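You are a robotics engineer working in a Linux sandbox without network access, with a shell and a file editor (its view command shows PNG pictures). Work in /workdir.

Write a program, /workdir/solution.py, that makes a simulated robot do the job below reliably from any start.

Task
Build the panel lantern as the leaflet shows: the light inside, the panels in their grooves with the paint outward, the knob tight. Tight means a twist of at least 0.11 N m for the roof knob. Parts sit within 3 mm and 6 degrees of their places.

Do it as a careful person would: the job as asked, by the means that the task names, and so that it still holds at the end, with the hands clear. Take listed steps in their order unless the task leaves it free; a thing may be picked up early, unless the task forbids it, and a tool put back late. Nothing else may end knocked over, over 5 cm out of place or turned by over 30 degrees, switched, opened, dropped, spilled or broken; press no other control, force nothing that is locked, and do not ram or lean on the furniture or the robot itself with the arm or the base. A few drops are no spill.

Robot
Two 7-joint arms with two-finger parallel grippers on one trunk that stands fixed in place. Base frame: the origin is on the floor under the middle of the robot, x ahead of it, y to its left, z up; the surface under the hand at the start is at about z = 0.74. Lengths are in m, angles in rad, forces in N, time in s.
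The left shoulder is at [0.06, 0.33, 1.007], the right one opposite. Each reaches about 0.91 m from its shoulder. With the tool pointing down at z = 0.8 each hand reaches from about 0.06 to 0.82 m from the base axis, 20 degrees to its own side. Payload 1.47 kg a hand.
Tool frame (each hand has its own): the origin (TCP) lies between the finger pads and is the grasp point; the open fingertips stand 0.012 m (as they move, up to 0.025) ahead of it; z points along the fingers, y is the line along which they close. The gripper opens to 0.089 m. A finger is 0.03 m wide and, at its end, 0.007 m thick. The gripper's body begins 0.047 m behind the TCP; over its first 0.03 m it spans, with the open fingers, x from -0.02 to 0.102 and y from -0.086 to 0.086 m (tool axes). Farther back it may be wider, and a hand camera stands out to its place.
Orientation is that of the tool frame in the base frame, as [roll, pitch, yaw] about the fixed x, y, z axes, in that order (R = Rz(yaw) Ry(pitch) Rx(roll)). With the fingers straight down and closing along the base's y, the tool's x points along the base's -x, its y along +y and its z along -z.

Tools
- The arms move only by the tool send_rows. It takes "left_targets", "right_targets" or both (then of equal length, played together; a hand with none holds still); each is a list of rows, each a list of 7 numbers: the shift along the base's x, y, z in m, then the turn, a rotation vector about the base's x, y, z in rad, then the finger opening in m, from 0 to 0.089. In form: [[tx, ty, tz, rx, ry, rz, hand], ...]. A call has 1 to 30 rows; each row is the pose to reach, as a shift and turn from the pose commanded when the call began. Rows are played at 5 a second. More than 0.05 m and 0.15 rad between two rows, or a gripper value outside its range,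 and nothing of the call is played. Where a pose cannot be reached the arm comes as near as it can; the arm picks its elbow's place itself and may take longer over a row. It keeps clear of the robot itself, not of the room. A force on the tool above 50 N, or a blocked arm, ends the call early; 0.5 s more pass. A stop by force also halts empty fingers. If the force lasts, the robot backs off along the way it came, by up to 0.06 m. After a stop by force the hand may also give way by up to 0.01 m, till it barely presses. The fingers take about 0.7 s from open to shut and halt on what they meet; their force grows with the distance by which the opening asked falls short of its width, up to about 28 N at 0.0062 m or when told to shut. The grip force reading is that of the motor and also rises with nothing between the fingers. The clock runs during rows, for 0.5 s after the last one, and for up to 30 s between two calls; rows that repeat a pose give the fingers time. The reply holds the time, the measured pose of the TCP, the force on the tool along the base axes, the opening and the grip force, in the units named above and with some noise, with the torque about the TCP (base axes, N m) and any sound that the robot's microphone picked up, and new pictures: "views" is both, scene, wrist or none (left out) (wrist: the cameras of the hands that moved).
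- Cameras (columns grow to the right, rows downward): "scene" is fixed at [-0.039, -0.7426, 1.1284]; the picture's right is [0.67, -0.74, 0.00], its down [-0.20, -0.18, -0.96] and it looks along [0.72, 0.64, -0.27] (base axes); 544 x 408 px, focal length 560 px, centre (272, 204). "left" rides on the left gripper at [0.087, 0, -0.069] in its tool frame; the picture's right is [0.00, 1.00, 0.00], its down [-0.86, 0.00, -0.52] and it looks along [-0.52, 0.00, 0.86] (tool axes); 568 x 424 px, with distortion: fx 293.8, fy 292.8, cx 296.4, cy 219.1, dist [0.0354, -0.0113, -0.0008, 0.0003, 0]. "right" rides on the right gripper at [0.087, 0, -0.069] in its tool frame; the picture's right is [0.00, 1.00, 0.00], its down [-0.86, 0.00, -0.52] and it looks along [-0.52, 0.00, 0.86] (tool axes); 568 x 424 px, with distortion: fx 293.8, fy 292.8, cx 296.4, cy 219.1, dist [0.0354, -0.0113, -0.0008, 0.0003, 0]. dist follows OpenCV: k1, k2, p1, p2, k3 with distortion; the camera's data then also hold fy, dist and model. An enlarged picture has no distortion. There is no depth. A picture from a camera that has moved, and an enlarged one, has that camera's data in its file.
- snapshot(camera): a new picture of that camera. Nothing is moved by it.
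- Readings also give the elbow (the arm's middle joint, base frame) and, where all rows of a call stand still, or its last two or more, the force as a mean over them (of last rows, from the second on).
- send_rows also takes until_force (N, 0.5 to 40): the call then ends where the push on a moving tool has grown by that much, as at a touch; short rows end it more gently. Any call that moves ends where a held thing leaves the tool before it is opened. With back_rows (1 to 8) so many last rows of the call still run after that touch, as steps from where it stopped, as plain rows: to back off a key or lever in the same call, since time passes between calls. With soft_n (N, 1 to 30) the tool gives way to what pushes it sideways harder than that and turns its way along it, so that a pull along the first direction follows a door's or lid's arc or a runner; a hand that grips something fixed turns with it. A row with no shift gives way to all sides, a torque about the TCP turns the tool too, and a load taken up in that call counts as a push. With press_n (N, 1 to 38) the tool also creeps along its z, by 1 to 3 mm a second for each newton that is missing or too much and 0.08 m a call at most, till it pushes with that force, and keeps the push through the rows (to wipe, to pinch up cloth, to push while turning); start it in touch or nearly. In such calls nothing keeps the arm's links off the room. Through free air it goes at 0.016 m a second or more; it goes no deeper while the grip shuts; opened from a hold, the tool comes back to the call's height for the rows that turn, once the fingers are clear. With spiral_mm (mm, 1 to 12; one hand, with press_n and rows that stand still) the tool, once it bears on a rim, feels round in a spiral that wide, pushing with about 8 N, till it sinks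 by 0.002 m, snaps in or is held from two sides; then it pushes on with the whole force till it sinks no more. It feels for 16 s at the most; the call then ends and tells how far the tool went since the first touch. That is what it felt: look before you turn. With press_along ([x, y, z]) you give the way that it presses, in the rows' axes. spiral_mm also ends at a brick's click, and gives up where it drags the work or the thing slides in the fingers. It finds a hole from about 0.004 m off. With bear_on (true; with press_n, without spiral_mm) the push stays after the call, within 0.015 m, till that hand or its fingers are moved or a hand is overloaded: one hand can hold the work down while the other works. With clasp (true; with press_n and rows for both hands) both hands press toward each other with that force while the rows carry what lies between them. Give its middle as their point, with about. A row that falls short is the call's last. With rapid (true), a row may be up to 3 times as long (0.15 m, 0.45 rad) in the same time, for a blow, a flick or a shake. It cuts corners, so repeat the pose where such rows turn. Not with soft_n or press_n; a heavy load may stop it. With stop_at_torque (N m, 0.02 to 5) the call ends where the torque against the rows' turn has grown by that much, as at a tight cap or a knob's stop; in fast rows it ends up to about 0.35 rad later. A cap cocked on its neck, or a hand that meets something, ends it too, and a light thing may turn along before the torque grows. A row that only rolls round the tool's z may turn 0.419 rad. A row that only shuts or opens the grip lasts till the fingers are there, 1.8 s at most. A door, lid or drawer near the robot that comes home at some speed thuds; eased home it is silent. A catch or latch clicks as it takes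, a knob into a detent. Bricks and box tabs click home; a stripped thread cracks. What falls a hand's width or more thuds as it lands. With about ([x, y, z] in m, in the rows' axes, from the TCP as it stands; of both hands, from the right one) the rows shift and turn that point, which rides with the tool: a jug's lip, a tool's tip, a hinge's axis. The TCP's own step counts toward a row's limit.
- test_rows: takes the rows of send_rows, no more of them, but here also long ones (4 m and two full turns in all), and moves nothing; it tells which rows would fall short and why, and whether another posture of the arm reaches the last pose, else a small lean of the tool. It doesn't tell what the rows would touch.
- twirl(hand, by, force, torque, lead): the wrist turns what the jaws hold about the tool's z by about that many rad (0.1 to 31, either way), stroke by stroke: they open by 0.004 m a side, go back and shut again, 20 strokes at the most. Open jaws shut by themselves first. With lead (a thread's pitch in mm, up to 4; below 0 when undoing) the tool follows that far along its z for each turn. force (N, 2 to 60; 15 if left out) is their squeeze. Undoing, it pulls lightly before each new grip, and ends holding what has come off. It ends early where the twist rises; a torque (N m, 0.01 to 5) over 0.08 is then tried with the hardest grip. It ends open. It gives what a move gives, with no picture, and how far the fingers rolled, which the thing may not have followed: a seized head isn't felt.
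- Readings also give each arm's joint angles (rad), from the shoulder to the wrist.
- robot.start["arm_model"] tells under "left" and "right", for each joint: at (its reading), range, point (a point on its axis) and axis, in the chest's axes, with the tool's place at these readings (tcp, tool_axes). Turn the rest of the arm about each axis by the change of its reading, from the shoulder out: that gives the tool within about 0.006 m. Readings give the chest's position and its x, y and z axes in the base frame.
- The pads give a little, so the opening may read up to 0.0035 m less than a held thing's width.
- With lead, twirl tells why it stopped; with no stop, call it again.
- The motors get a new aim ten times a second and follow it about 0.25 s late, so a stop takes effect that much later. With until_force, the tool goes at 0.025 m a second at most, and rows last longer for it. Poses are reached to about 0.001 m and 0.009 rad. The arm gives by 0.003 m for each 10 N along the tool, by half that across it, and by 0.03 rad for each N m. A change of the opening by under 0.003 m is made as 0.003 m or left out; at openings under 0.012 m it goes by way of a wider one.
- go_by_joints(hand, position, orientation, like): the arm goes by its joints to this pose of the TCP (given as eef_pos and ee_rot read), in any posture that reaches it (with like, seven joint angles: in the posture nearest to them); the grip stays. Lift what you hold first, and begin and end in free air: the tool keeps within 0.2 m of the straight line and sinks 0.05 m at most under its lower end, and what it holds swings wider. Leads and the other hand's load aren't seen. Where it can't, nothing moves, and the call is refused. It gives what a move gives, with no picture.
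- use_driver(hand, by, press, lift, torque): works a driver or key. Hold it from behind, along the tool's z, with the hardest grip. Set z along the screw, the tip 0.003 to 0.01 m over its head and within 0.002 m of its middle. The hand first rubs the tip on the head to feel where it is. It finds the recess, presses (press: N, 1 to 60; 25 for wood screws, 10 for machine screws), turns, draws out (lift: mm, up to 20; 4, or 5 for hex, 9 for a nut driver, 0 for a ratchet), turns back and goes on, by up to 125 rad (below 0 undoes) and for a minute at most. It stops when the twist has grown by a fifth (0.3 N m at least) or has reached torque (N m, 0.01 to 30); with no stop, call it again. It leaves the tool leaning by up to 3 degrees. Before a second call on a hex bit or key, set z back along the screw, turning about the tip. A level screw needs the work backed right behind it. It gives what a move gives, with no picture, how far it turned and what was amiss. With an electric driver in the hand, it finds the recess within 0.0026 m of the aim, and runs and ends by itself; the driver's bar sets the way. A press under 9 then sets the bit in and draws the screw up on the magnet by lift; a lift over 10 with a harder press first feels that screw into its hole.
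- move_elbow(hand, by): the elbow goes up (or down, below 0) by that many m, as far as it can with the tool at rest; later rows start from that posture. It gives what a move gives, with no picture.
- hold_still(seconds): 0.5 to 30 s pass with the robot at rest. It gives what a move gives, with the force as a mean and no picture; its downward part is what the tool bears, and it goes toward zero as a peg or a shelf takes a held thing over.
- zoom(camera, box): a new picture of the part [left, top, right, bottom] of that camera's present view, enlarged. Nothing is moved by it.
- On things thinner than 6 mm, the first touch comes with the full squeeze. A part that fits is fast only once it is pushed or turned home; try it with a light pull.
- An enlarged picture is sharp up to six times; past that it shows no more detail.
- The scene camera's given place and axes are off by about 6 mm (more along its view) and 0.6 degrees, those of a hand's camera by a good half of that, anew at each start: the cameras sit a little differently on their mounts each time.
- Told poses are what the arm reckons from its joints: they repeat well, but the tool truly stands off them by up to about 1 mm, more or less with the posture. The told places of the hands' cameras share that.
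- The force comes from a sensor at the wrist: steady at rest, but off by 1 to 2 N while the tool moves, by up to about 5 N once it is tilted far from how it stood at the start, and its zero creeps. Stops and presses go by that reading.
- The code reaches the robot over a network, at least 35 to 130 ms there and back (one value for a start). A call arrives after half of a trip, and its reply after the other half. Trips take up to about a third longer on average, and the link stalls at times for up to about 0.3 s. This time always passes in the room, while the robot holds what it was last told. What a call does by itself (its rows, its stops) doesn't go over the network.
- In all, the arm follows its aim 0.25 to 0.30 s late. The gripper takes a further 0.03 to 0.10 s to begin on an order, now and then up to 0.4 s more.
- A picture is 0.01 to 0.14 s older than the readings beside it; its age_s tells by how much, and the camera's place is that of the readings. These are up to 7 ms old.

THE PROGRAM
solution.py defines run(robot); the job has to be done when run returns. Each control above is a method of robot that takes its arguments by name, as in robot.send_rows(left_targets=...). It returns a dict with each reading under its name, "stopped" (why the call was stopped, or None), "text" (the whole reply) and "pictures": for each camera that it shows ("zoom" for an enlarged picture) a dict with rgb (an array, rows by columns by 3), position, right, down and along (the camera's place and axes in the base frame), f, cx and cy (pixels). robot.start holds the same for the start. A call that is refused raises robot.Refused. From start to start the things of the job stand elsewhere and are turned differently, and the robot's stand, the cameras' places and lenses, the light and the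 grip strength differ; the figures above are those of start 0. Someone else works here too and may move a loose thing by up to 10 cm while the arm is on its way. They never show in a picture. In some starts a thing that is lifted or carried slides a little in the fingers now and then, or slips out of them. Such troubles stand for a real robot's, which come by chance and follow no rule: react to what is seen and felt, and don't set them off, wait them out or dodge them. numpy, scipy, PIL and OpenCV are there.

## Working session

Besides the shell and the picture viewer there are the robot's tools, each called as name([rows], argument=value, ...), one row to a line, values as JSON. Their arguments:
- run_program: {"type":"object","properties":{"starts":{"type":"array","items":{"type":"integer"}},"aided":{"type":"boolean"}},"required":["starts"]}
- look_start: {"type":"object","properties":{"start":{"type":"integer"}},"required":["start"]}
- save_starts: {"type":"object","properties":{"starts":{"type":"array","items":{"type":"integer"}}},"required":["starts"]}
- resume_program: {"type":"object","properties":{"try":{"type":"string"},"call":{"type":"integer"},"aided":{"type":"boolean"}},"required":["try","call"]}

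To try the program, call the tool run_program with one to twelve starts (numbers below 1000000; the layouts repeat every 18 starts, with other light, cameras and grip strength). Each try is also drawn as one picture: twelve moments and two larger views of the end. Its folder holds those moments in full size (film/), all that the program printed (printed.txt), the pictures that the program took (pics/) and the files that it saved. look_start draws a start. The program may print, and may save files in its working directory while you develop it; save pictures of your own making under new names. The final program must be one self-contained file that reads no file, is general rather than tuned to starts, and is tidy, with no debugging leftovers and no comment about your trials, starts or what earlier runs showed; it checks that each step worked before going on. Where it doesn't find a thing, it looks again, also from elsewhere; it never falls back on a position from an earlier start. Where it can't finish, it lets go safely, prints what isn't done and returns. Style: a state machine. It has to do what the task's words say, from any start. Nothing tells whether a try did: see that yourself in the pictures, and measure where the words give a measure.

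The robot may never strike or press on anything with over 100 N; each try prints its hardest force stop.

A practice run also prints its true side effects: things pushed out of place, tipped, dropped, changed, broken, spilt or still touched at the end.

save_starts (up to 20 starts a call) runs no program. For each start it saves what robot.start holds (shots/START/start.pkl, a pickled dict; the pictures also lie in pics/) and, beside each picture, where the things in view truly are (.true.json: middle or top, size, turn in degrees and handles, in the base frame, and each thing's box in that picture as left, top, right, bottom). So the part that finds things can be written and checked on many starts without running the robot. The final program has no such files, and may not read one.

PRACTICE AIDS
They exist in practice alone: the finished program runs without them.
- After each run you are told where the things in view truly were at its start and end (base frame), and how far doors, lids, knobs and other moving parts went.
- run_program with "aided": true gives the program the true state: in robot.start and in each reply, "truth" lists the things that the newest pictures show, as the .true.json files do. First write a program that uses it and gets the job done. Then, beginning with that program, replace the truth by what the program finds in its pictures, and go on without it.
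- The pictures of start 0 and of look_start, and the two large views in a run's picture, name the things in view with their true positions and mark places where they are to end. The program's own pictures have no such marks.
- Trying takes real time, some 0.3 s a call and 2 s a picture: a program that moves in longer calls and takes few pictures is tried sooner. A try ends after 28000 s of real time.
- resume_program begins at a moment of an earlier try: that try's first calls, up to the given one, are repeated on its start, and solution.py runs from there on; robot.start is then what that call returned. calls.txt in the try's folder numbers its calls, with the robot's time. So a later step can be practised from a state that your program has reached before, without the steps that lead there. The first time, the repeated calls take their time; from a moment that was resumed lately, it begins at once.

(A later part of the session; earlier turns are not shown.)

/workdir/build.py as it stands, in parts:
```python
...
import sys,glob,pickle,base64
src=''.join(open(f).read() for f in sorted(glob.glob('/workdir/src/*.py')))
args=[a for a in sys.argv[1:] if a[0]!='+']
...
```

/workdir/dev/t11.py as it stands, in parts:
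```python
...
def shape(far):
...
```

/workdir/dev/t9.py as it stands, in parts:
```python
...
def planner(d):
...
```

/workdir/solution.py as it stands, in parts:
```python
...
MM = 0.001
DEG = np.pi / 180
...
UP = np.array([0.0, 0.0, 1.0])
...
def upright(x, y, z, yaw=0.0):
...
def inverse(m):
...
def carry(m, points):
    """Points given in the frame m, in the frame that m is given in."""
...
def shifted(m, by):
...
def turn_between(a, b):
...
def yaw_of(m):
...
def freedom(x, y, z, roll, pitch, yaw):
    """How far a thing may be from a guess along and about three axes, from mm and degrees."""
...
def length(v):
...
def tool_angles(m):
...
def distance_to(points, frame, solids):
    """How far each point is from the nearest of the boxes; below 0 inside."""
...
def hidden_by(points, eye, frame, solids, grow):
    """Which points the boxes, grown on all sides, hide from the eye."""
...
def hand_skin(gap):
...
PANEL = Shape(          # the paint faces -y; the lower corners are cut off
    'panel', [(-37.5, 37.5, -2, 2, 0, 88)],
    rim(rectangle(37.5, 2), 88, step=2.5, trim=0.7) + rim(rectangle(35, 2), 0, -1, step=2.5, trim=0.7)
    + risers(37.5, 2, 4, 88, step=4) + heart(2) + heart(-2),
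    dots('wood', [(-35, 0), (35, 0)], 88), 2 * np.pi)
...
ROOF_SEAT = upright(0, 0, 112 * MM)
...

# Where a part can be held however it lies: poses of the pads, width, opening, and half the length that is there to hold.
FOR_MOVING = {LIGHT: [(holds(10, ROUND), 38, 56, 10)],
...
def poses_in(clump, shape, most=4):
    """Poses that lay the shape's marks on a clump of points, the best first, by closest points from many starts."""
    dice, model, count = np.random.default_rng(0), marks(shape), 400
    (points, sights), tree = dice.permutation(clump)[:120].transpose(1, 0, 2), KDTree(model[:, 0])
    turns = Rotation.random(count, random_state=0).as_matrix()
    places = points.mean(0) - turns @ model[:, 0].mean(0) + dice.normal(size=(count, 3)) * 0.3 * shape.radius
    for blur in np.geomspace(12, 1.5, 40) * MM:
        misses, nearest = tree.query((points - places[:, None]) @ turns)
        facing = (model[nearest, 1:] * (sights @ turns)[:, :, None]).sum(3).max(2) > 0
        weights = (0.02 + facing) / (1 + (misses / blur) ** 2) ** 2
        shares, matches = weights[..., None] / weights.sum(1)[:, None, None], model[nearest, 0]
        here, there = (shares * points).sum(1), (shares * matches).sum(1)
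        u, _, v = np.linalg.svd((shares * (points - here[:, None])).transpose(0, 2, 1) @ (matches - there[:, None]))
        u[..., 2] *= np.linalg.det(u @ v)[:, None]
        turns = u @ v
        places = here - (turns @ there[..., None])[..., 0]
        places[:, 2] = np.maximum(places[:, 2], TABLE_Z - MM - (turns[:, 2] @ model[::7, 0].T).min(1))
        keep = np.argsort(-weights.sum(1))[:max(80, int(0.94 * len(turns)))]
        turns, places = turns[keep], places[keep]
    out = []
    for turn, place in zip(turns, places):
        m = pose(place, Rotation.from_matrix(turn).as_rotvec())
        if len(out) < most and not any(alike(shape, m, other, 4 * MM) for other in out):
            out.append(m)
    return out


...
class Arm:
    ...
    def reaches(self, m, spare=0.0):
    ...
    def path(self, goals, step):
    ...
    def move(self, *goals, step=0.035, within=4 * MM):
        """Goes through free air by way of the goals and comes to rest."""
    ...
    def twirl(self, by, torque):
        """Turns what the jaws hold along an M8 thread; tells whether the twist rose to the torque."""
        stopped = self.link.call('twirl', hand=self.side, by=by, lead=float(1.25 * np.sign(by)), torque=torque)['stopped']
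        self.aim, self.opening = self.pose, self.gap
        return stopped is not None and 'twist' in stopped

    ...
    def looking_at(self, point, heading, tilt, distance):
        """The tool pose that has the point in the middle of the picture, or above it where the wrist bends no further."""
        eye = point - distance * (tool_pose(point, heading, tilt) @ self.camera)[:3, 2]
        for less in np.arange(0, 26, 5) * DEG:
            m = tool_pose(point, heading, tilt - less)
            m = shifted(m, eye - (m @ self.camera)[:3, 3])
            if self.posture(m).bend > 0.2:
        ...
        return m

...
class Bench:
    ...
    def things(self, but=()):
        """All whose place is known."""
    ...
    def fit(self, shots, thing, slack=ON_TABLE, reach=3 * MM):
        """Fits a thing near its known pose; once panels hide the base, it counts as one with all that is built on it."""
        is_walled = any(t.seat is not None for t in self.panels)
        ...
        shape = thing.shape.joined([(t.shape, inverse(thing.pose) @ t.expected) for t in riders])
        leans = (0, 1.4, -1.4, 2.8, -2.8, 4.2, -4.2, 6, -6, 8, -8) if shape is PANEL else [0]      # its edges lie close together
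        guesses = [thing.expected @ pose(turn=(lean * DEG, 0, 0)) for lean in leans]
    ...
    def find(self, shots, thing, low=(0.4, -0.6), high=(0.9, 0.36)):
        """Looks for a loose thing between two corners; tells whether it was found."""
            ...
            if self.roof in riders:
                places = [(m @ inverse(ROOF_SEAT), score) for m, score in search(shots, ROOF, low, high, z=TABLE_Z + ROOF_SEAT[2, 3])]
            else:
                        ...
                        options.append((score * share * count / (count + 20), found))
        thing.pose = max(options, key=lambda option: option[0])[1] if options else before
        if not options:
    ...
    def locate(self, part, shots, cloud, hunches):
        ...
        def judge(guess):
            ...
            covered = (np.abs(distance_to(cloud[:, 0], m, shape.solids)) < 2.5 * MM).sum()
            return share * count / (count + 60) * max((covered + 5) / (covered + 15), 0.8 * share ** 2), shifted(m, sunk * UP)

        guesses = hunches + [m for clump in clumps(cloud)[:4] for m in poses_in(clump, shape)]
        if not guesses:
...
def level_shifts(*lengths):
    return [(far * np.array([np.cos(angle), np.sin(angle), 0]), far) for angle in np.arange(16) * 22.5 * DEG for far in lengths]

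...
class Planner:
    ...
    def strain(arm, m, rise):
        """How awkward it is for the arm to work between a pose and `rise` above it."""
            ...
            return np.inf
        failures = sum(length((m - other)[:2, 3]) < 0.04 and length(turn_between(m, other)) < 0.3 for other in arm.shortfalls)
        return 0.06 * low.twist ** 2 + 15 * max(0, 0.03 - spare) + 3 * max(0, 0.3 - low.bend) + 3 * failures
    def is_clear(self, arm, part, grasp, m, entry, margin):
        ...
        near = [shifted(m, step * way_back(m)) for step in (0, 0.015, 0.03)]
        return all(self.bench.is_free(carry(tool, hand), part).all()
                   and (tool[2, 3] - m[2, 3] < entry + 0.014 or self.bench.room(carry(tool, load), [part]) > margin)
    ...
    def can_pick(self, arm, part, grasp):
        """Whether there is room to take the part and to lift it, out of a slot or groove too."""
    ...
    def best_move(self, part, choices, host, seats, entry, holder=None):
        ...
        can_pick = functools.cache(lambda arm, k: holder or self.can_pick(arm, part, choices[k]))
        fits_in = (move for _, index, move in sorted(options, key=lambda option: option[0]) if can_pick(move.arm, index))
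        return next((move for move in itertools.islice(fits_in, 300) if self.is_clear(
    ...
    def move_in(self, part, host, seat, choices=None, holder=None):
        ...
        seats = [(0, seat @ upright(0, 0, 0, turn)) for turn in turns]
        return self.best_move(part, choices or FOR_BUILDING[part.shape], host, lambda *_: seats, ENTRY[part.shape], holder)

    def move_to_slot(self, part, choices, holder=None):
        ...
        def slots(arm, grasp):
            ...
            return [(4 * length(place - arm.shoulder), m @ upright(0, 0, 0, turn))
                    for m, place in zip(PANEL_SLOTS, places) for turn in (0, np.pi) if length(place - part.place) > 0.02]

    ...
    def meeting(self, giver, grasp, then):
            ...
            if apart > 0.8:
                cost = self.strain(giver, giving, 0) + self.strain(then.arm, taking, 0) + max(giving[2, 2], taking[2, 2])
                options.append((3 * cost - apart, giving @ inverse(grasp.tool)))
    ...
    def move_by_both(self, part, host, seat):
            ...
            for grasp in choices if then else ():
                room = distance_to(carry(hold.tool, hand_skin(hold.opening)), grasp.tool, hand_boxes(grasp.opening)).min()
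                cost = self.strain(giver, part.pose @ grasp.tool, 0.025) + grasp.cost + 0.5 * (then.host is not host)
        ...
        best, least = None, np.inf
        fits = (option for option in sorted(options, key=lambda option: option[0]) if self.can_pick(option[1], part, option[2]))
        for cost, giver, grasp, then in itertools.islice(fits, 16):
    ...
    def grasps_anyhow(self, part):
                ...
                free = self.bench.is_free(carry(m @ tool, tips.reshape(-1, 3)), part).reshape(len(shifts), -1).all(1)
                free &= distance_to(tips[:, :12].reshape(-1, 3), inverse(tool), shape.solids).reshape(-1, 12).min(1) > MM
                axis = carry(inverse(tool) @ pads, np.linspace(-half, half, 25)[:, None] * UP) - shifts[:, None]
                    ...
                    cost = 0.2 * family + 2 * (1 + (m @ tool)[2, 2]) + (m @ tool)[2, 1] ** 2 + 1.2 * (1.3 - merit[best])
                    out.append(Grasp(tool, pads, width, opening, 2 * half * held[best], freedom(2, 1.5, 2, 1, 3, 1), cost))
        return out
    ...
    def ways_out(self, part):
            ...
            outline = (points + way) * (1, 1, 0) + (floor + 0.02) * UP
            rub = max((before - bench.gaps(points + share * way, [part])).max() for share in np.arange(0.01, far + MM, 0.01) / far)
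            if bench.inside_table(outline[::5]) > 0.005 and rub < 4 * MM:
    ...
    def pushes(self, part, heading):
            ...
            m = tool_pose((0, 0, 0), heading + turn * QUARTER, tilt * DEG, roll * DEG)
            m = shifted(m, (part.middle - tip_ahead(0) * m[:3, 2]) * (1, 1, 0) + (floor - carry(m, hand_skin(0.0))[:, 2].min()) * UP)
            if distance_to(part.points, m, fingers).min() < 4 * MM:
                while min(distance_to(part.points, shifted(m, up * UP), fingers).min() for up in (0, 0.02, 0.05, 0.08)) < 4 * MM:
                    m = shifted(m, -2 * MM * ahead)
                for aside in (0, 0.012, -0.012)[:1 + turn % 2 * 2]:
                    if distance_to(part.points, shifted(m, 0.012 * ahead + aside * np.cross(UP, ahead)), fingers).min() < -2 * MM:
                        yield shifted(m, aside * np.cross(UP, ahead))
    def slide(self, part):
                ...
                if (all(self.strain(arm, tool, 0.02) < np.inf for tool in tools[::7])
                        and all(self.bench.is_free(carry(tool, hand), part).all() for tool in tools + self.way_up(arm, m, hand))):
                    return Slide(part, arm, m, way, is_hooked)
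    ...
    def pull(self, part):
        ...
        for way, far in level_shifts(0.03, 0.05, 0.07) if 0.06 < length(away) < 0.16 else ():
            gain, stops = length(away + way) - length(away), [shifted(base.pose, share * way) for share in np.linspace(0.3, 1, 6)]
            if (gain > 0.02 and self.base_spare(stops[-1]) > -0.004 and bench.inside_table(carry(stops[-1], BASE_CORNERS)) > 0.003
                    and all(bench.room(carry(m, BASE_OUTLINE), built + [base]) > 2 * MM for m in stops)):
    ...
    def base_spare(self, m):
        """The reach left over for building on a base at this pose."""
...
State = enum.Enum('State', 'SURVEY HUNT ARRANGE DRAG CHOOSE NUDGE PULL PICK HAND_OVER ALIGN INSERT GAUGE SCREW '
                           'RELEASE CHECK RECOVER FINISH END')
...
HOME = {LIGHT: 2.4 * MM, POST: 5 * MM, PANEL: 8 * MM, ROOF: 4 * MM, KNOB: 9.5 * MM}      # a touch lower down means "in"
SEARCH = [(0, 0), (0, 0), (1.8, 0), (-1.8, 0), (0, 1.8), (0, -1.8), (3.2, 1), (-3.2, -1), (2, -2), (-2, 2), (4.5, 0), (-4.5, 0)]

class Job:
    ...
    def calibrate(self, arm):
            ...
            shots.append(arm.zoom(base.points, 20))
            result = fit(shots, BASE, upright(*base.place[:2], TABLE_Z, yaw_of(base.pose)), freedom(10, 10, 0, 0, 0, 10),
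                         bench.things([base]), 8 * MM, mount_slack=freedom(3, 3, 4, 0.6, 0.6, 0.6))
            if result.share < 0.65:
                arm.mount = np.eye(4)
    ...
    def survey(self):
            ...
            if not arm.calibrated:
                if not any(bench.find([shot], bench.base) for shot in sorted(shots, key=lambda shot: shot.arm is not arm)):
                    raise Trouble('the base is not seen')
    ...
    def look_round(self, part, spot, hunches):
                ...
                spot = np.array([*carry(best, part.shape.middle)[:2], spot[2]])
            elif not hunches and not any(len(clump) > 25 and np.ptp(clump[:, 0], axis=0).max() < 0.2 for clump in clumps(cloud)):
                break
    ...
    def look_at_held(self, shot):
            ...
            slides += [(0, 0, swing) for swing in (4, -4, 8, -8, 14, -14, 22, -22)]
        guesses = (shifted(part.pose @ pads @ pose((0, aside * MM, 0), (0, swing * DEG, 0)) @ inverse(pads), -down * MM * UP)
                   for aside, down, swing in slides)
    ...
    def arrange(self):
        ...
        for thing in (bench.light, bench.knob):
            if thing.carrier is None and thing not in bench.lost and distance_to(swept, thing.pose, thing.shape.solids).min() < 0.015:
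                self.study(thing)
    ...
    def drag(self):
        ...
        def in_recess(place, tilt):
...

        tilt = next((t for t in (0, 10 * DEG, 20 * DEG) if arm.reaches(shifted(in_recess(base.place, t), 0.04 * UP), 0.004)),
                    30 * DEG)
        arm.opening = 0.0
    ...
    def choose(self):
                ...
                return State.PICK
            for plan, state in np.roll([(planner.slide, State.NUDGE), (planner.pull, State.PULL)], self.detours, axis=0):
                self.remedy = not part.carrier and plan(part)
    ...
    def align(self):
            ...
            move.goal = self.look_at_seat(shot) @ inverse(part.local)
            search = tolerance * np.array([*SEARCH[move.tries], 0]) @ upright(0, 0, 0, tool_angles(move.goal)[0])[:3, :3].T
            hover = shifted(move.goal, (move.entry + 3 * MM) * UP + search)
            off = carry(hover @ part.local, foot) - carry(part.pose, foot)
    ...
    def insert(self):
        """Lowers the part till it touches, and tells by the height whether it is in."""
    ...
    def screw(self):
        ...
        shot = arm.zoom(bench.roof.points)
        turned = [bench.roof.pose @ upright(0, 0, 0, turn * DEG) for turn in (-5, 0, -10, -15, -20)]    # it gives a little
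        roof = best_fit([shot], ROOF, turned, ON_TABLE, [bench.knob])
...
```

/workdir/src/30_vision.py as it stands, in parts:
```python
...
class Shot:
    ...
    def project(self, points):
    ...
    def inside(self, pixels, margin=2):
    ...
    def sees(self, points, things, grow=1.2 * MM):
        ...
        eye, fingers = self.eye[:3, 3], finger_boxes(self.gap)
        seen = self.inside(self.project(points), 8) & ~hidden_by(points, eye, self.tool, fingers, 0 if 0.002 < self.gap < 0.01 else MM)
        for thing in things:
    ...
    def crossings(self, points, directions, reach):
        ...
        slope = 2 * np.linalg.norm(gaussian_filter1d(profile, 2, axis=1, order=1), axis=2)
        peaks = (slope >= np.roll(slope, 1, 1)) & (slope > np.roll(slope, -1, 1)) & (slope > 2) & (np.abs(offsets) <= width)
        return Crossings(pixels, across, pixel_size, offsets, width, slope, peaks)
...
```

```bash
cd /workdir; sed -n 50,155p src/10_geometry.py; sed -n 1,150p src/20_shapes.py
```

```text
    out[:3, :3] = m[:3, :3].T
    out[:3, 3] = -m[:3, :3].T @ m[:3, 3]
    return out


def squared_up(m):
    """The pose with its axes set exactly square, so that rounding errors do not grow."""
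    return pose(m[:3, 3], Rotation.from_matrix(m[:3, :3]).as_rotvec())


def carry(m, points):
    """Points given in the frame m, in the frame that m is given in."""
    return np.asarray(points) @ m[:3, :3].T + m[:3, 3]


def shifted(m, by):
    out = m.copy()
    out[:3, 3] += by
    return out


def turn_between(a, b):
    return Rotation.from_matrix(b[:3, :3] @ a[:3, :3].T).as_rotvec()


def yaw_of(m):
    return np.arctan2(m[1, 0], m[0, 0])


def lean_of(m):
    return np.arccos(np.clip(m[2, 2], -1, 1))


def wrap(angle, period=2 * np.pi):
    return (angle + period / 2) % period - period / 2


def freedom(x, y, z, roll, pitch, yaw):
    """How far a thing may be from a guess along and about three axes, from mm and degrees."""
    return np.array([x * MM, y * MM, z * MM, roll * DEG, pitch * DEG, yaw * DEG])


def length(v):
    return float(np.linalg.norm(v))


FINGERS_DOWN = np.diag([1.0, -1.0, -1.0])


def tool_pose(place, heading, tilt=0.0, roll=0.0):
    """Fingers down, the camera toward `heading`; `tilt` swings the fingers to the camera's side."""
    m = pose(place)
    m[:3, :3] = Rotation.from_euler('ZXY', [heading, roll, -tilt]).as_matrix() @ FINGERS_DOWN
    return m


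def way_back(m):
    """The steepest way up along which the fingers slide off what lies between them."""
    way = UP - m[2, 1] * m[:3, 1]
    return way / length(way)


def tool_angles(m):
    heading, roll, pitch = Rotation.from_matrix(m[:3, :3] @ FINGERS_DOWN).as_euler('ZXY')
    return np.array([heading, -pitch, roll])


# ---------------------------------------------------------------- solids

def boxes(*spans):
    """Boxes as [low corner, high corner], from spans (x0, x1, y0, y1, z0, z1) in mm."""
    return np.sort(np.array(spans, float).reshape(-1, 3, 2), axis=2).transpose(0, 2, 1) * MM


def round_boxes(radius, z0, z1):
    """Spans of three boxes that together come close to an upright cylinder."""
    return [(-a * radius, a * radius, -b * radius, b * radius, z0, z1)
            for a, b in ((0.97, 0.35), (0.73, 0.73), (0.35, 0.97))]


def skin(solids, step=8 * MM):
    """Points all over the faces of some boxes."""
    out = []
    for low, high in solids:
        axes = [np.linspace(a, b, int(np.ceil((b - a) / step)) + 1) for a, b in zip(low, high)]
        grid = np.stack(np.meshgrid(*axes), -1).reshape(-1, 3)
        out.append(grid[(np.isclose(grid, low) | np.isclose(grid, high)).any(1)])
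    return np.concatenate(out)


def distance_to(points, frame, solids):
    """How far each point is from the nearest of the boxes; below 0 inside."""
    local = carry(inverse(frame), points)[:, None]
    beyond = np.maximum(solids[:, 0] - local, local - solids[:, 1])
    return (np.linalg.norm(np.maximum(beyond, 0), axis=2) + np.minimum(beyond.max(2), 0)).min(1)


def hidden_by(points, eye, frame, solids, grow):
    """Which points the boxes, grown on all sides, hide from the eye."""
    back = inverse(frame)
    start = carry(back, eye)
    way = carry(back, points) - start
    way = np.where(np.abs(way) < 1e-9, 1e-9, way)[:, None]
    a, b = (solids[:, 0] - grow - start) / way, (solids[:, 1] + grow - start) / way
    enter, leave = np.minimum(a, b).max(2), np.maximum(a, b).min(2)
    return ((enter < leave) & (enter < 1) & (leave > 0)).any(1)

# ---------------------------------------------------------------- shapes (in mm, the origin under the middle)
# An edge sample is [point, direction, normal of one face, normal of the other face].

def straight_edge(a, b, one, other, step=5.0, trim=1.0):
    a, b = np.array(a, float), np.array(b, float)
    along = (b - a) / length(b - a)
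    room = length(b - a) - 2 * trim
    count = max(1, round(room / step))
    return [(a + along * (trim + room * (k + 0.5) / count), along, one, other) for k in range(count)]


def rim(corners, z, facing=1, **spacing):
    """The edges round a level face; its corners go counter-clockwise (clockwise for a hole)."""
    out = []
    for (ax, ay), (bx, by) in zip(corners, corners[1:] + corners[:1]):
        outward = np.array([by - ay, ax - bx, 0]) / np.hypot(bx - ax, by - ay)
        out += straight_edge((ax, ay, z), (bx, by, z), facing * UP, outward, **spacing)
    return out


def rectangle(half_x, half_y, x=0, y=0):
    return [(x + a * half_x, y + b * half_y) for a, b in CORNERS]


def ring(radius, z, facing=1, count=32, x=0, y=0):
    """A round edge; the radius of a hole is below 0."""
    out = []
    for angle in np.arange(count) * 2 * np.pi / count:
        outward = np.array([np.cos(angle), np.sin(angle), 0])
        out.append(((x, y, z) + radius * outward, np.cross(UP, outward), facing * UP, outward))
    return out


def risers(half_x, half_y, low, high, **spacing):
    return [sample for a, b in CORNERS for sample in straight_edge(
        (a * half_x, b * half_y, low), (a * half_x, b * half_y, high), (a, 0, 0), (0, b, 0), **spacing)]


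def heart(y):
    """The edges of a panel's cut-out on the face at y."""
    half = [(0, 30.5), (14, 43.5)] + [(7 + 10 * np.cos(a), 50.5 + 10 * np.sin(a)) for a in np.arange(-25, 136, 20) * DEG]
    return [sample for s in (1, -1) for (ax, az), (bx, bz) in zip(half, half[1:]) for sample in straight_edge(
        (s * ax, y, az), (s * bx, y, bz), (0, np.sign(y), 0), np.array([s * (az - bz), 0, bx - ax]) / np.hypot(bx - ax, bz - az))]


def slab(half_x, half_y, height):
    corners = rectangle(half_x, half_y)
    return rim(corners, height, step=7, trim=4) + rim(corners, 0, -1, step=10, trim=4)


def dots(colour, outline, z):
    """Colour probes on an outline's corners and between them."""
    corners = np.array(outline, float)
    between = [a + (b - a) * t for a, b in zip(corners, np.roll(corners, -1, 0))
               for t in np.linspace(0, 1, max(1, round(length(b - a) / 20)), endpoint=False)]
    return [(colour, x, y, z) for x, y in between]


def circle(radius, count=10):
    return [(radius * np.cos(a), radius * np.sin(a)) for a in np.arange(count) * 2 * np.pi / count]


class Shape:
    def __init__(self, name, spans, edges=(), probes=(), period=0.0, drums=(), rounded=False):
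        self.name = name
        self.period = period            # the turn that leaves it alike; 0 for a round thing
        self.rounded = rounded          # its edges show only where they are its outline
        self.solids = boxes(*spans)
        self.skin = skin(self.solids)
        self.height = self.solids[:, 1, 2].max()
        self.middle = self.height / 2 * UP
        self.radius = np.hypot(*self.skin[:, :2].T).max()
        self.edges = np.array(edges, float).reshape(-1, 4, 3) * np.array([MM, 1, 1, 1])[:, None]
        self.drums = np.array(drums, float).reshape(-1, 3) * MM     # radius, from z, to z
        self.probes = [(colour, np.array(point) * MM) for colour, *point in probes]

    def joined(self, others):
        """This shape and others, given with their poses in its frame and square to it, as one."""
        whole = copy.copy(self) if others else self
        for shape, m in others:
            whole.solids = np.concatenate([whole.solids, np.sort(carry(m, shape.solids), axis=1)])
            if shape.period:
                edges = shape.edges @ m[:3, :3].T
                edges[:, 0] += m[:3, 3]
                whole.edges = np.concatenate([whole.edges, edges])
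        return whole


SOCKETS = [(43 * a, 43 * b) for a, b in CORNERS]
SLOTS = (-67.5, -22.5, 22.5, 67.5)
GROOVED = [(9.9, 9.9), (2.6, 9.9), (2.6, 5), (-2.6, 5), (-2.6, 9.9), (-9.9, 9.9), (-9.9, -9.9), (9.9, -9.9),
           (9.9, -2.6), (5, -2.6), (5, 2.6), (9.9, 2.6)]
GROOVE_LIPS = [sample for s in (1, -1) for sample in
               straight_edge((10, 2.5 * s, 14), (10, 2.5 * s, 104), (1, 0, 0), (1, 0, 0), step=12)
               + straight_edge((2.5 * s, 10, 14), (2.5 * s, 10, 104), (0, 1, 0), (0, 1, 0), step=12)]

BASE = Shape(
    'base', [(-64, 64, -64, 64, 0, 22)],
    slab(64, 64, 22) + ring(-19.8, 22, count=20)
    + [sample for x, y in SOCKETS for sample in rim(rectangle(10.5, 10.5, x, y)[::-1], 22, step=4)],
    dots('brown', rectangle(59, 59), 22) + dots('brown', circle(28), 22) + dots('table', rectangle(72, 72), 11),
    QUARTER)
ROOF = Shape(
    'roof', [(-64, 64, -64, 64, 0, 8)] + round_boxes(18, 8, 28) + [(-4, 4, -4, 4, 28, 40)],
    slab(64, 64, 8) + [sample for x, y in SOCKETS for sample in ring(-4.8, 8, count=12, x=x, y=y)]
    + ring(17.6, 27.4, count=16) + ring(3.3, 40, count=10),
    dots('brown', rectangle(59, 59), 8) + dots('brown', circle(28), 8) + dots('table', rectangle(71, 71), 4),
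    QUARTER, [(18, 12, 25), (4, 30, 38)])
POST_BLOCK = Shape(
    'post block', [(-52, 52, -52, 52, 0, 24)], slab(52, 52, 24),
    dots('wood', rectangle(47, 47), 24) + dots('wood', circle(20), 24) + dots('table', rectangle(60, 60), 12), QUARTER)
PANEL_BLOCK = Shape(
    'panel block', [(-50, 50, -90, 90, 0, 22)],
    slab(50, 90, 22) + [sample for y in SLOTS for sample in rim(rectangle(39, 2.6, 0, y)[::-1], 22, step=10)],
    dots('wood', rectangle(45, 85), 22) + dots('table', rectangle(58, 98), 11), np.pi)
POST = Shape(           # the grooves face +x and +y
    'post', [(-10, 10, -10, 10, 0, 104), (-4, 4, -4, 4, 104, 116)],
    rim(GROOVED, 104, step=1.6, trim=0.7) + rim(rectangle(10, 10), 0, -1, step=1.5)
    + risers(10, 10, 0, 104, step=6) + GROOVE_LIPS,
    [('wood', x, y, z) for x, y in rectangle(7, 7) for z in (30, 65, 104)], 2 * np.pi, [(4, 106, 112)])
PANEL = Shape(          # the paint faces -y; the lower corners are cut off
    'panel', [(-37.5, 37.5, -2, 2, 0, 88)],
    rim(rectangle(37.5, 2), 88, step=2.5, trim=0.7) + rim(rectangle(35, 2), 0, -1, step=2.5, trim=0.7)
    + risers(37.5, 2, 4, 88, step=4) + heart(2) + heart(-2),
    dots('wood', [(-35, 0), (35, 0)], 88), 2 * np.pi)
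PANEL_END_ON = Shape(   # held by its faces it shows little more than its corners, so they count for more
    'panel', [(-37.5, 37.5, -2, 2, 0, 88)],
    risers(37.5, 2, 4, 88, step=8) + [sample for x, z in rectangle(37.5, 42, 0, 46) for sample in straight_edge(
        (x, -2, z), (x, 2, z), (np.sign(x), 0, 0), (0, 0, np.sign(z - 44)), step=0.35)], period=2 * np.pi)
LIGHT = Shape(
    'light', round_boxes(19, 0, 20) + [(-4.5, 4.5, -4.5, 4.5, 20, 37)],
    ring(18.5, 19.7, count=48) + ring(18.45, 0.55, -1, count=48),
    dots('white', circle(14), 20) + [('flame', 0, 0, 26)] * 4 + dots('table', circle(28), 9),
    drums=[(19, 2, 18), (4.4, 26, 28.5)], rounded=True)
KNOB = Shape(
    'knob', round_boxes(9, 0, 15) + round_boxes(13.8, 15, 27),
    ring(13.7, 25.5) + ring(13.7, 15, -1) + ring(9, 0, -1, count=16) + ring(-4.3, 0, -1, count=12),
    dots('gold', circle(9), 26) + dots('table', circle(22), 18),
    drums=[(13.7, 16, 25), (9, 1, 13)])
LEAFLET = Shape(        # it leans back toward +x
    'leaflet', [(0.45 * z, 200, -212, 212, z, z + 27) for z in range(0, 270, 27)],
    probes=[probe for y in range(-204, 205, 24) for probe in (('white', 3, y, 6), ('table', -9, y, 0))]
    + [probe for s in (1, -1) for z in (5, 12, 19, 26) for probe in
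       (('white', 0.47 * z, 205 * s, z), ('table', 0.47 * z, 218 * s, z))], period=2 * np.pi)

POST_HOLES = [upright(30 * MM * a, 30 * MM * b, 8 * MM) for a, b in CORNERS]
PANEL_SLOTS = [upright(0, y * MM, 8 * MM) for y in SLOTS]
LIGHT_SEAT = upright(0, 0, 16 * MM)
POST_SEATS = [upright(x * MM, y * MM, 8 * MM, np.pi + k * QUARTER) for k, (x, y) in enumerate(SOCKETS)]
```

```bash
cd /workdir; cp solution.py /tmp/before_wrap.py; cat > dev/e24.py <<'E'
import sys; sys.path.insert(0,'dev'); from ed import *
def br(f,head,tail,indent):
    """break between head and tail"""
    sep=' ' if open('/workdir/'+f).read().count(head+' '+tail) else ''
    sub(f,head+sep+tail,head+'\n'+' '*indent+tail)
br(S,"50.5 + 10 * np.sin(a))","for a in np.arange(-25",38)
br(S,"(0, np.sign(y), 0),","np.array([s * (az",8)
sub(S,"# Where a part can be held however it lies: poses of the pads, width, opening, and half the length that is there to hold.","# Where a part can be held however it lies: poses of the pads, width, opening, and half the length there is to hold.")
sub(V,"        seen = self.inside(self.project(points), 8) & ~hidden_by(points, eye, self.tool, fingers, 0 if 0.002 < self.gap < 0.01 else MM)","        seen = (self.inside(self.project(points), 8)\n                & ~hidden_by(points, eye, self.tool, fingers, 0 if 0.002 < self.gap < 0.01 else MM))")
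sub(V,"peaks = (slope >= np.roll(slope, 1, 1)) & (slope > np.roll(slope, -1, 1)) & (slope > 2) & (np.abs(offsets) <= width)","peaks = ((slope >= np.roll(slope, 1, 1)) & (slope > np.roll(slope, -1, 1))\n                 & (slope > 2) & (np.abs(offsets) <= width))")
br(A,"lead=float(1.25 * np.sign(by)),","torque=torque)",33)
sub(A,"The tool pose that has the point in the middle of the picture, or above it where the wrist bends no further.","The tool pose that has the point in the picture's middle, or above it where the wrist bends no further.")
sub(B,"Fits a thing near its known pose; once panels hide the base, it counts as one with all that is built on it.","Fits a thing near its known pose; a base hidden by panels counts as one with all that is built on it.")
sub(B,"        leans = (0, 1.4, -1.4, 2.8, -2.8, 4.2, -4.2, 6, -6, 8, -8) if shape is PANEL else [0]      # its edges lie close together","        # A panel's edges lie so close together that a fit may take one for the other.\n        leans = (0, 1.4, -1.4, 2.8, -2.8, 4.2, -4.2, 6, -6, 8, -8) if shape is PANEL else [0]")
br(B,"[(m @ inverse(ROOF_SEAT), score)","for m, score in search",26)
sub(B,"            return share * count / (count + 60) * max((covered + 5) / (covered + 15), 0.8 * share ** 2), shifted(m, sunk * UP)","            return (share * count / (count + 60) * max((covered + 5) / (covered + 15), 0.8 * share ** 2),\n                    shifted(m, sunk * UP))")
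br(P,"np.sin(angle), 0]), far)","for angle in",12)
br(P,"length(turn_between(m, other)) < 0.3","for other in",23)
br(P,"key=lambda option: option[0])","if can_pick(move.arm",19)
br(P,"lambda *_: seats,","ENTRY[part.shape]",30)
br(P,"for turn in (0, np.pi)","if length(place - part.place)",20)
sub(P,"cost = self.strain(giver, giving, 0) + self.strain(then.arm, taking, 0) + max(giving[2, 2], taking[2, 2])","cost = (self.strain(giver, giving, 0) + self.strain(then.arm, taking, 0)\n                        + max(giving[2, 2], taking[2, 2]))")
br(P,"hand_skin(hold.opening)),","grasp.tool, hand_boxes",35)
br(P,"key=lambda option: option[0])","if self.can_pick(option[1]",16)
br(P,"distance_to(tips[:, :12].reshape(-1, 3),","inverse(tool), shape.solids)",36)
br(P,"2 * half * held[best],","freedom(2, 1.5, 2, 1, 3, 1)",37)
br(P,"share * way, [part])).max()","for share in",22)
br(P,"m[:3, 2]) * (1, 1, 0)","+ (floor - carry",24)
br(P,"shifted(m, up * UP), fingers).min()","for up in",26)
sub(P,"                    if distance_to(part.points, shifted(m, 0.012 * ahead + aside * np.cross(UP, ahead)), fingers).min() < -2 * MM:","                    pushed = shifted(m, 0.012 * ahead + aside * np.cross(UP, ahead))\n                    if distance_to(part.points, pushed, fingers).min() < -2 * MM:")
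br(P,"carry(tool, hand), part).all()","for tool in tools +",32)
sub(P,"gain, stops = length(away + way) - length(away), [shifted","gain = length(away + way) - length(away)\n            stops = [shifted")
br(P,"self.base_spare(stops[-1]) > -0.004","and bench.inside_table",20)
br(J,"(0, 1.8), (0, -1.8),","(3.2, 1)",10)
sub(J,"yaw_of(base.pose)), freedom(10, 10, 0, 0, 0, 10),\n                         bench.things([base]), 8 * MM, mount_slack","yaw_of(base.pose)),\n                         freedom(10, 10, 0, 0, 0, 10), bench.things([base]), 8 * MM,\n                         mount_slack")
br(J,"any(bench.find([shot], bench.base)","for shot in sorted",27)
br(J,"axis=0).max() < 0.2","for clump in",41)
br(J,"swing * DEG, 0)) @ inverse(pads),","-down * MM * UP)",27)
sub(J,"            if thing.carrier is None and thing not in bench.lost and distance_to(swept, thing.pose, thing.shape.solids).min() < 0.015:","            if (thing.carrier is None and thing not in bench.lost\n                    and distance_to(swept, thing.pose, thing.shape.solids).min() < 0.015):")
sub(J,"20 * DEG) if arm.reaches(shifted(in_recess(base.place, t), 0.04 * UP), 0.004)),\n                    30 * DEG)","20 * DEG)\n                     if arm.reaches(shifted(in_recess(base.place, t), 0.04 * UP), 0.004)), 30 * DEG)")
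sub(J,"            for plan, state in np.roll([(planner.slide, State.NUDGE), (planner.pull, State.PULL)], self.detours, axis=0):","            remedies = [(planner.slide, State.NUDGE), (planner.pull, State.PULL)]\n            for plan, state in np.roll(remedies, self.detours, axis=0):")
sub(J,"            search = tolerance * np.array([*SEARCH[move.tries], 0]) @ upright(0, 0, 0, tool_angles(move.goal)[0])[:3, :3].T\n            hover = shifted(move.goal, (move.entry + 3 * MM) * UP + search)","            aside = tolerance * carry(upright(0, 0, 0, tool_angles(move.goal)[0]), (*SEARCH[move.tries], 0))\n            hover = shifted(move.goal, (move.entry + 3 * MM) * UP + aside)")
sub(J,"        turned = [bench.roof.pose @ upright(0, 0, 0, turn * DEG) for turn in (-5, 0, -10, -15, -20)]    # it gives a little","        # The lantern may have given way a little to the twist.\n        turned = [bench.roof.pose @ upright(0, 0, 0, turn * DEG) for turn in (-5, 0, -10, -15, -20)]")
E
python3 dev/e24.py; python3 build.py final; awk 'length>120 {print FILENAME":"FNR": "$0}' src/*.py | cut -c5-; python3 - <<'E'
import ast,difflib
a,b=(ast.unparse(ast.parse(open(f).read())).split('\n') for f in('/tmp/before_wrap.py','/workdir/solution.py'))
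print('\n'.join(l[:170] for l in difflib.unified_diff(a,b,n=0) if l[0] in'+-'))
E
sed -n 1,150p src/30_vision.py
```

```text
--- 

+++ 

-        """The tool pose that has the point in the middle of the picture, or above it where the wrist bends no further."""
+        """The tool pose that has the point in the picture's middle, or above it where the wrist bends no further."""
-        """Fits a thing near its known pose; once panels hide the base, it counts as one with all that is built on it."""
+        """Fits a thing near its known pose; a base hidden by panels counts as one with all that is built on it."""
-                    if distance_to(part.points, shifted(m, 0.012 * ahead + aside * np.cross(UP, ahead)), fingers).min() < -2 * MM:
+                    pushed = shifted(m, 0.012 * ahead + aside * np.cross(UP, ahead))
+                    if distance_to(part.points, pushed, fingers).min() < -2 * MM:
-            gain, stops = (length(away + way) - length(away), [shifted(base.pose, share * way) for share in np.linspace(0.3, 1, 6)])
+            gain = length(away + way) - length(away)
+            stops = [shifted(base.pose, share * way) for share in np.linspace(0.3, 1, 6)]
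-            for plan, state in np.roll([(planner.slide, State.NUDGE), (planner.pull, State.PULL)], self.detours, axis=0):
+            remedies = [(planner.slide, State.NUDGE), (planner.pull, State.PULL)]
+            for plan, state in np.roll(remedies, self.detours, axis=0):
-            search = tolerance * np.array([*SEARCH[move.tries], 0]) @ upright(0, 0, 0, tool_angles(move.goal)[0])[:3, :3].T
-            hover = shifted(move.goal, (move.entry + 3 * MM) * UP + search)
+            aside = tolerance * carry(upright(0, 0, 0, tool_angles(move.goal)[0]), (*SEARCH[move.tries], 0))
+            hover = shifted(move.goal, (move.entry + 3 * MM) * UP + aside)

# ---------------------------------------------------------------- pictures

def camera_pose(picture):
    m = np.eye(4)
    m[:3] = np.array([picture[k] for k in ('right', 'down', 'along', 'position')]).T
    return squared_up(m)


def ramp(value, zero, one):
    return np.clip((value - zero) / (one - zero), 0, 1)


def log_colours(rgb):
    """Per pixel: redness, blueness and brightness, as logarithms."""
    r, g, b = np.moveaxis(np.log(cv2.GaussianBlur(rgb, (0, 0), 0.8) + 3), 2, 0)
    return np.dstack([r - g, b - g, g])


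Crossings = collections.namedtuple('Crossings', 'pixels across pixel_size offsets width slope peaks')


class Shot:
    """A picture of a hand's camera, free of distortion."""

    def __init__(self, picture, arm):
        self.arm, self.tool, self.gap = arm, arm.pose, arm.gap
        self.told = camera_pose(picture)
        self.focal = picture['f']
        self.centre = np.array([picture['cx'], picture['cy']]) - 0.5
        rgb = picture['rgb']
        if 'dist' in picture:
            lens, pinhole = (np.array([[self.focal, 0, self.centre[0]], [0, fy, self.centre[1]], [0, 0, 1]])
                             for fy in (picture['fy'], self.focal))
            rgb = cv2.undistort(rgb, lens, np.array(picture['dist']), None, pinhole)
        self.rgb = rgb.astype(np.float32)
        self.size = np.array(rgb.shape[1::-1])

    @property
    def eye(self):
        return self.told @ self.arm.mount

    def project(self, points):
        local = carry(inverse(self.eye), points)
        return local[..., :2] / np.maximum(local[..., 2:], 1e-4) * self.focal + self.centre

    def inside(self, pixels, margin=2):
        return ((pixels > margin) & (pixels < self.size - 1 - margin)).all(-1)

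    def sees(self, points, things, grow=1.2 * MM):
        """Which points lie in the picture, with neither the fingers nor the things before them."""
        eye, fingers = self.eye[:3, 3], finger_boxes(self.gap)
        seen = (self.inside(self.project(points), 8)
                & ~hidden_by(points, eye, self.tool, fingers, 0 if 0.002 < self.gap < 0.01 else MM))
        for thing in things:
            seen &= ~hidden_by(points, eye, thing.pose, thing.shape.solids, grow)
        return seen

    @staticmethod
    def sample(image, pixels, how=cv2.INTER_LINEAR):
        return cv2.remap(image, pixels.astype(np.float32), None, how, borderMode=cv2.BORDER_REPLICATE)

    def table_colour(self):
        """The commonest colour where the table is."""
        pixels = self.project(grid(np.arange(0.5, 0.76, 0.005), np.arange(-0.45, 0.28, 0.005), TABLE_Z))
        colours = self.sample(log_colours(self.rgb), pixels)[self.inside(pixels)]
        return np.median(colours[colours[:, 0] <= np.median(colours[:, 0])], axis=0)

    def colours(self):
        """How well each pixel agrees with each named colour, from 0 to 1."""
        red, blue, bright = np.moveaxis(log_colours(self.rgb) - self.arm.table_colour.astype(np.float32), 2, 0)
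        warm, rosy = ramp(red, 0.1, 0.18), red + blue
        return {'table': ramp(red, 0.16, 0.1) * ramp(red, -0.16, -0.1) * ramp(bright, -1.7, -1.3),
                'wood': warm * ramp(rosy, 0.24, 0.17) * ramp(rosy, -0.3, -0.15) * ramp(bright, -1.5, -1.1),
                'brown': ramp(red, 0.18, 0.28) * ramp(rosy, 0.15, 0.22) * ramp(bright, -0.1, -0.35),
                'white': ramp(red, 0.05, 0.1) * ramp(red, 0.26, 0.2) * ramp(rosy, 0.1, 0.17) * ramp(bright, -0.9, -0.6),
                'gold': warm * ramp(rosy, -0.15, -0.4),
                'flame': ramp(red, 0.18, 0.26) * ramp(rosy, 0.15, 0.05)}

    def crossings(self, points, directions, reach):
        """Lines across the edges at the points: where they lie and how steeply the colour changes along them."""
        pixels = self.project(points)
        along = self.project(points + directions * 1e-4) - pixels
        along /= np.maximum(np.linalg.norm(along, axis=1, keepdims=True), 1e-9)
        across = along[:, ::-1] * (1, -1)
        pixel_size = carry(inverse(self.eye), points)[:, 2] / self.focal
        width = np.clip(reach / pixel_size, 2, 60)[:, None]
        offsets = np.arange(-np.ceil(width.max()) - 4, np.ceil(width.max()) + 4.1, 0.5)
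        line = pixels[:, None] + offsets[:, None] * across[:, None]
        profile = sum(self.sample(self.rgb, line + k * along[:, None], cv2.INTER_CUBIC) for k in range(-2, 3)) / 5
        slope = 2 * np.linalg.norm(gaussian_filter1d(profile, 2, axis=1, order=1), axis=2)
        peaks = ((slope >= np.roll(slope, 1, 1)) & (slope > np.roll(slope, -1, 1))
                 & (slope > 2) & (np.abs(offsets) <= width))
        return Crossings(pixels, across, pixel_size, offsets, width, slope, peaks)

    def planes(self, pixels, across):
        """Normals, in the camera's frame, of the planes through the eye and lines in the picture."""
        return np.column_stack([across, -(across * (pixels - self.centre) / self.focal).sum(1)])

    def edge_planes(self, points, directions, reach):
        """Finds edges near the points: the planes through them and the eye, which were found, and the pixels' size."""
        pixels, across, pixel_size, offsets, width, slope, peaks = self.crossings(points, directions, reach)
        merit = peaks * np.sqrt(slope) * np.exp(-0.7 * (offsets / width) ** 2)
        best, rows = np.clip(merit.argmax(1), 1, len(offsets) - 2), np.arange(len(points))
        before, at, after = (slope[rows, best + k] for k in (-1, 0, 1))
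        shift = offsets[best] + 0.25 * np.clip((before - after) / np.minimum(before - 2 * at + after, -1e-6), -1, 1)
        normals = self.planes(pixels + shift[:, None] * across, across)
        return normals / np.linalg.norm(normals, axis=1, keepdims=True), merit.max(1) > 0, pixel_size


def grid(xs, ys, z):
    x, y = np.meshgrid(xs, ys, indexing='ij')
    return np.dstack([x, y, np.full_like(x, z)])


def visible_edges(shot, shape, m, things):
    """Points and directions, in the shape's frame, of the edges that the shot shows."""
    eye = carry(inverse(m), shot.eye[:3, 3])
    sight = eye - shape.edges[:, 0]
    sight /= np.linalg.norm(sight, axis=1, keepdims=True)
    facing = (shape.edges[:, 2:] * sight[:, None]).sum(2)
    grazed = (facing.min(1) > 0) & (shape.rounded | (facing.min(1) < 0.07))
    end_on = np.abs((shape.edges[:, 1] * sight).sum(1)) > 0.995
    edges = list(shape.edges[(facing.max(1) > 0.07) & ~grazed & ~end_on, :2])
    for radius, low, high in shape.drums:
        if np.hypot(*eye[:2]) > 2 * radius:
            for side in (1, -1):
                angle = np.arctan2(eye[1], eye[0]) + side * np.arccos(radius / np.hypot(*eye[:2]))
                edges += [((radius * np.cos(angle), radius * np.sin(angle), z), UP) for z in np.linspace(low, high, 5)]
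    points, directions = np.array(edges).reshape(-1, 2, 3).transpose(1, 0, 2)
    seen = shot.sees(carry(m, points), things) & ~hidden_by(points, eye, np.eye(4), shape.solids, -1.2 * MM)
    return points[seen], directions[seen]


Fit = collections.namedtuple('Fit', 'pose share count')
ON_TABLE = freedom(10, 10, 1, 0, 0, 10)


def scan(shots, shape, guess, slack, things, reach, about):
    """Of very many steps within reach, the one that lays most of the shape's edges on edges of the pictures."""
    tables, lever = [], np.zeros(6)
    for shot in shots:
        points, directions = visible_edges(shot, shape, guess, things)
        if len(points):
            lines = shot.crossings(carry(guess, points), directions @ guess[:3, :3].T, 1.5 * reach)
            own = shot.planes(lines.pixels, lines.across) @ (inverse(shot.eye) @ guess @ about)[:3, :3]
            slopes = np.hstack([own, np.cross(carry(inverse(about), points), own)])
            blur = max(2.0, 0.8 * MM / np.median(lines.pixel_size))
            merit = 2.5 * blur * gaussian_filter1d(lines.peaks * np.sqrt(np.minimum(lines.slope / 10, 1)), blur, axis=1)
```

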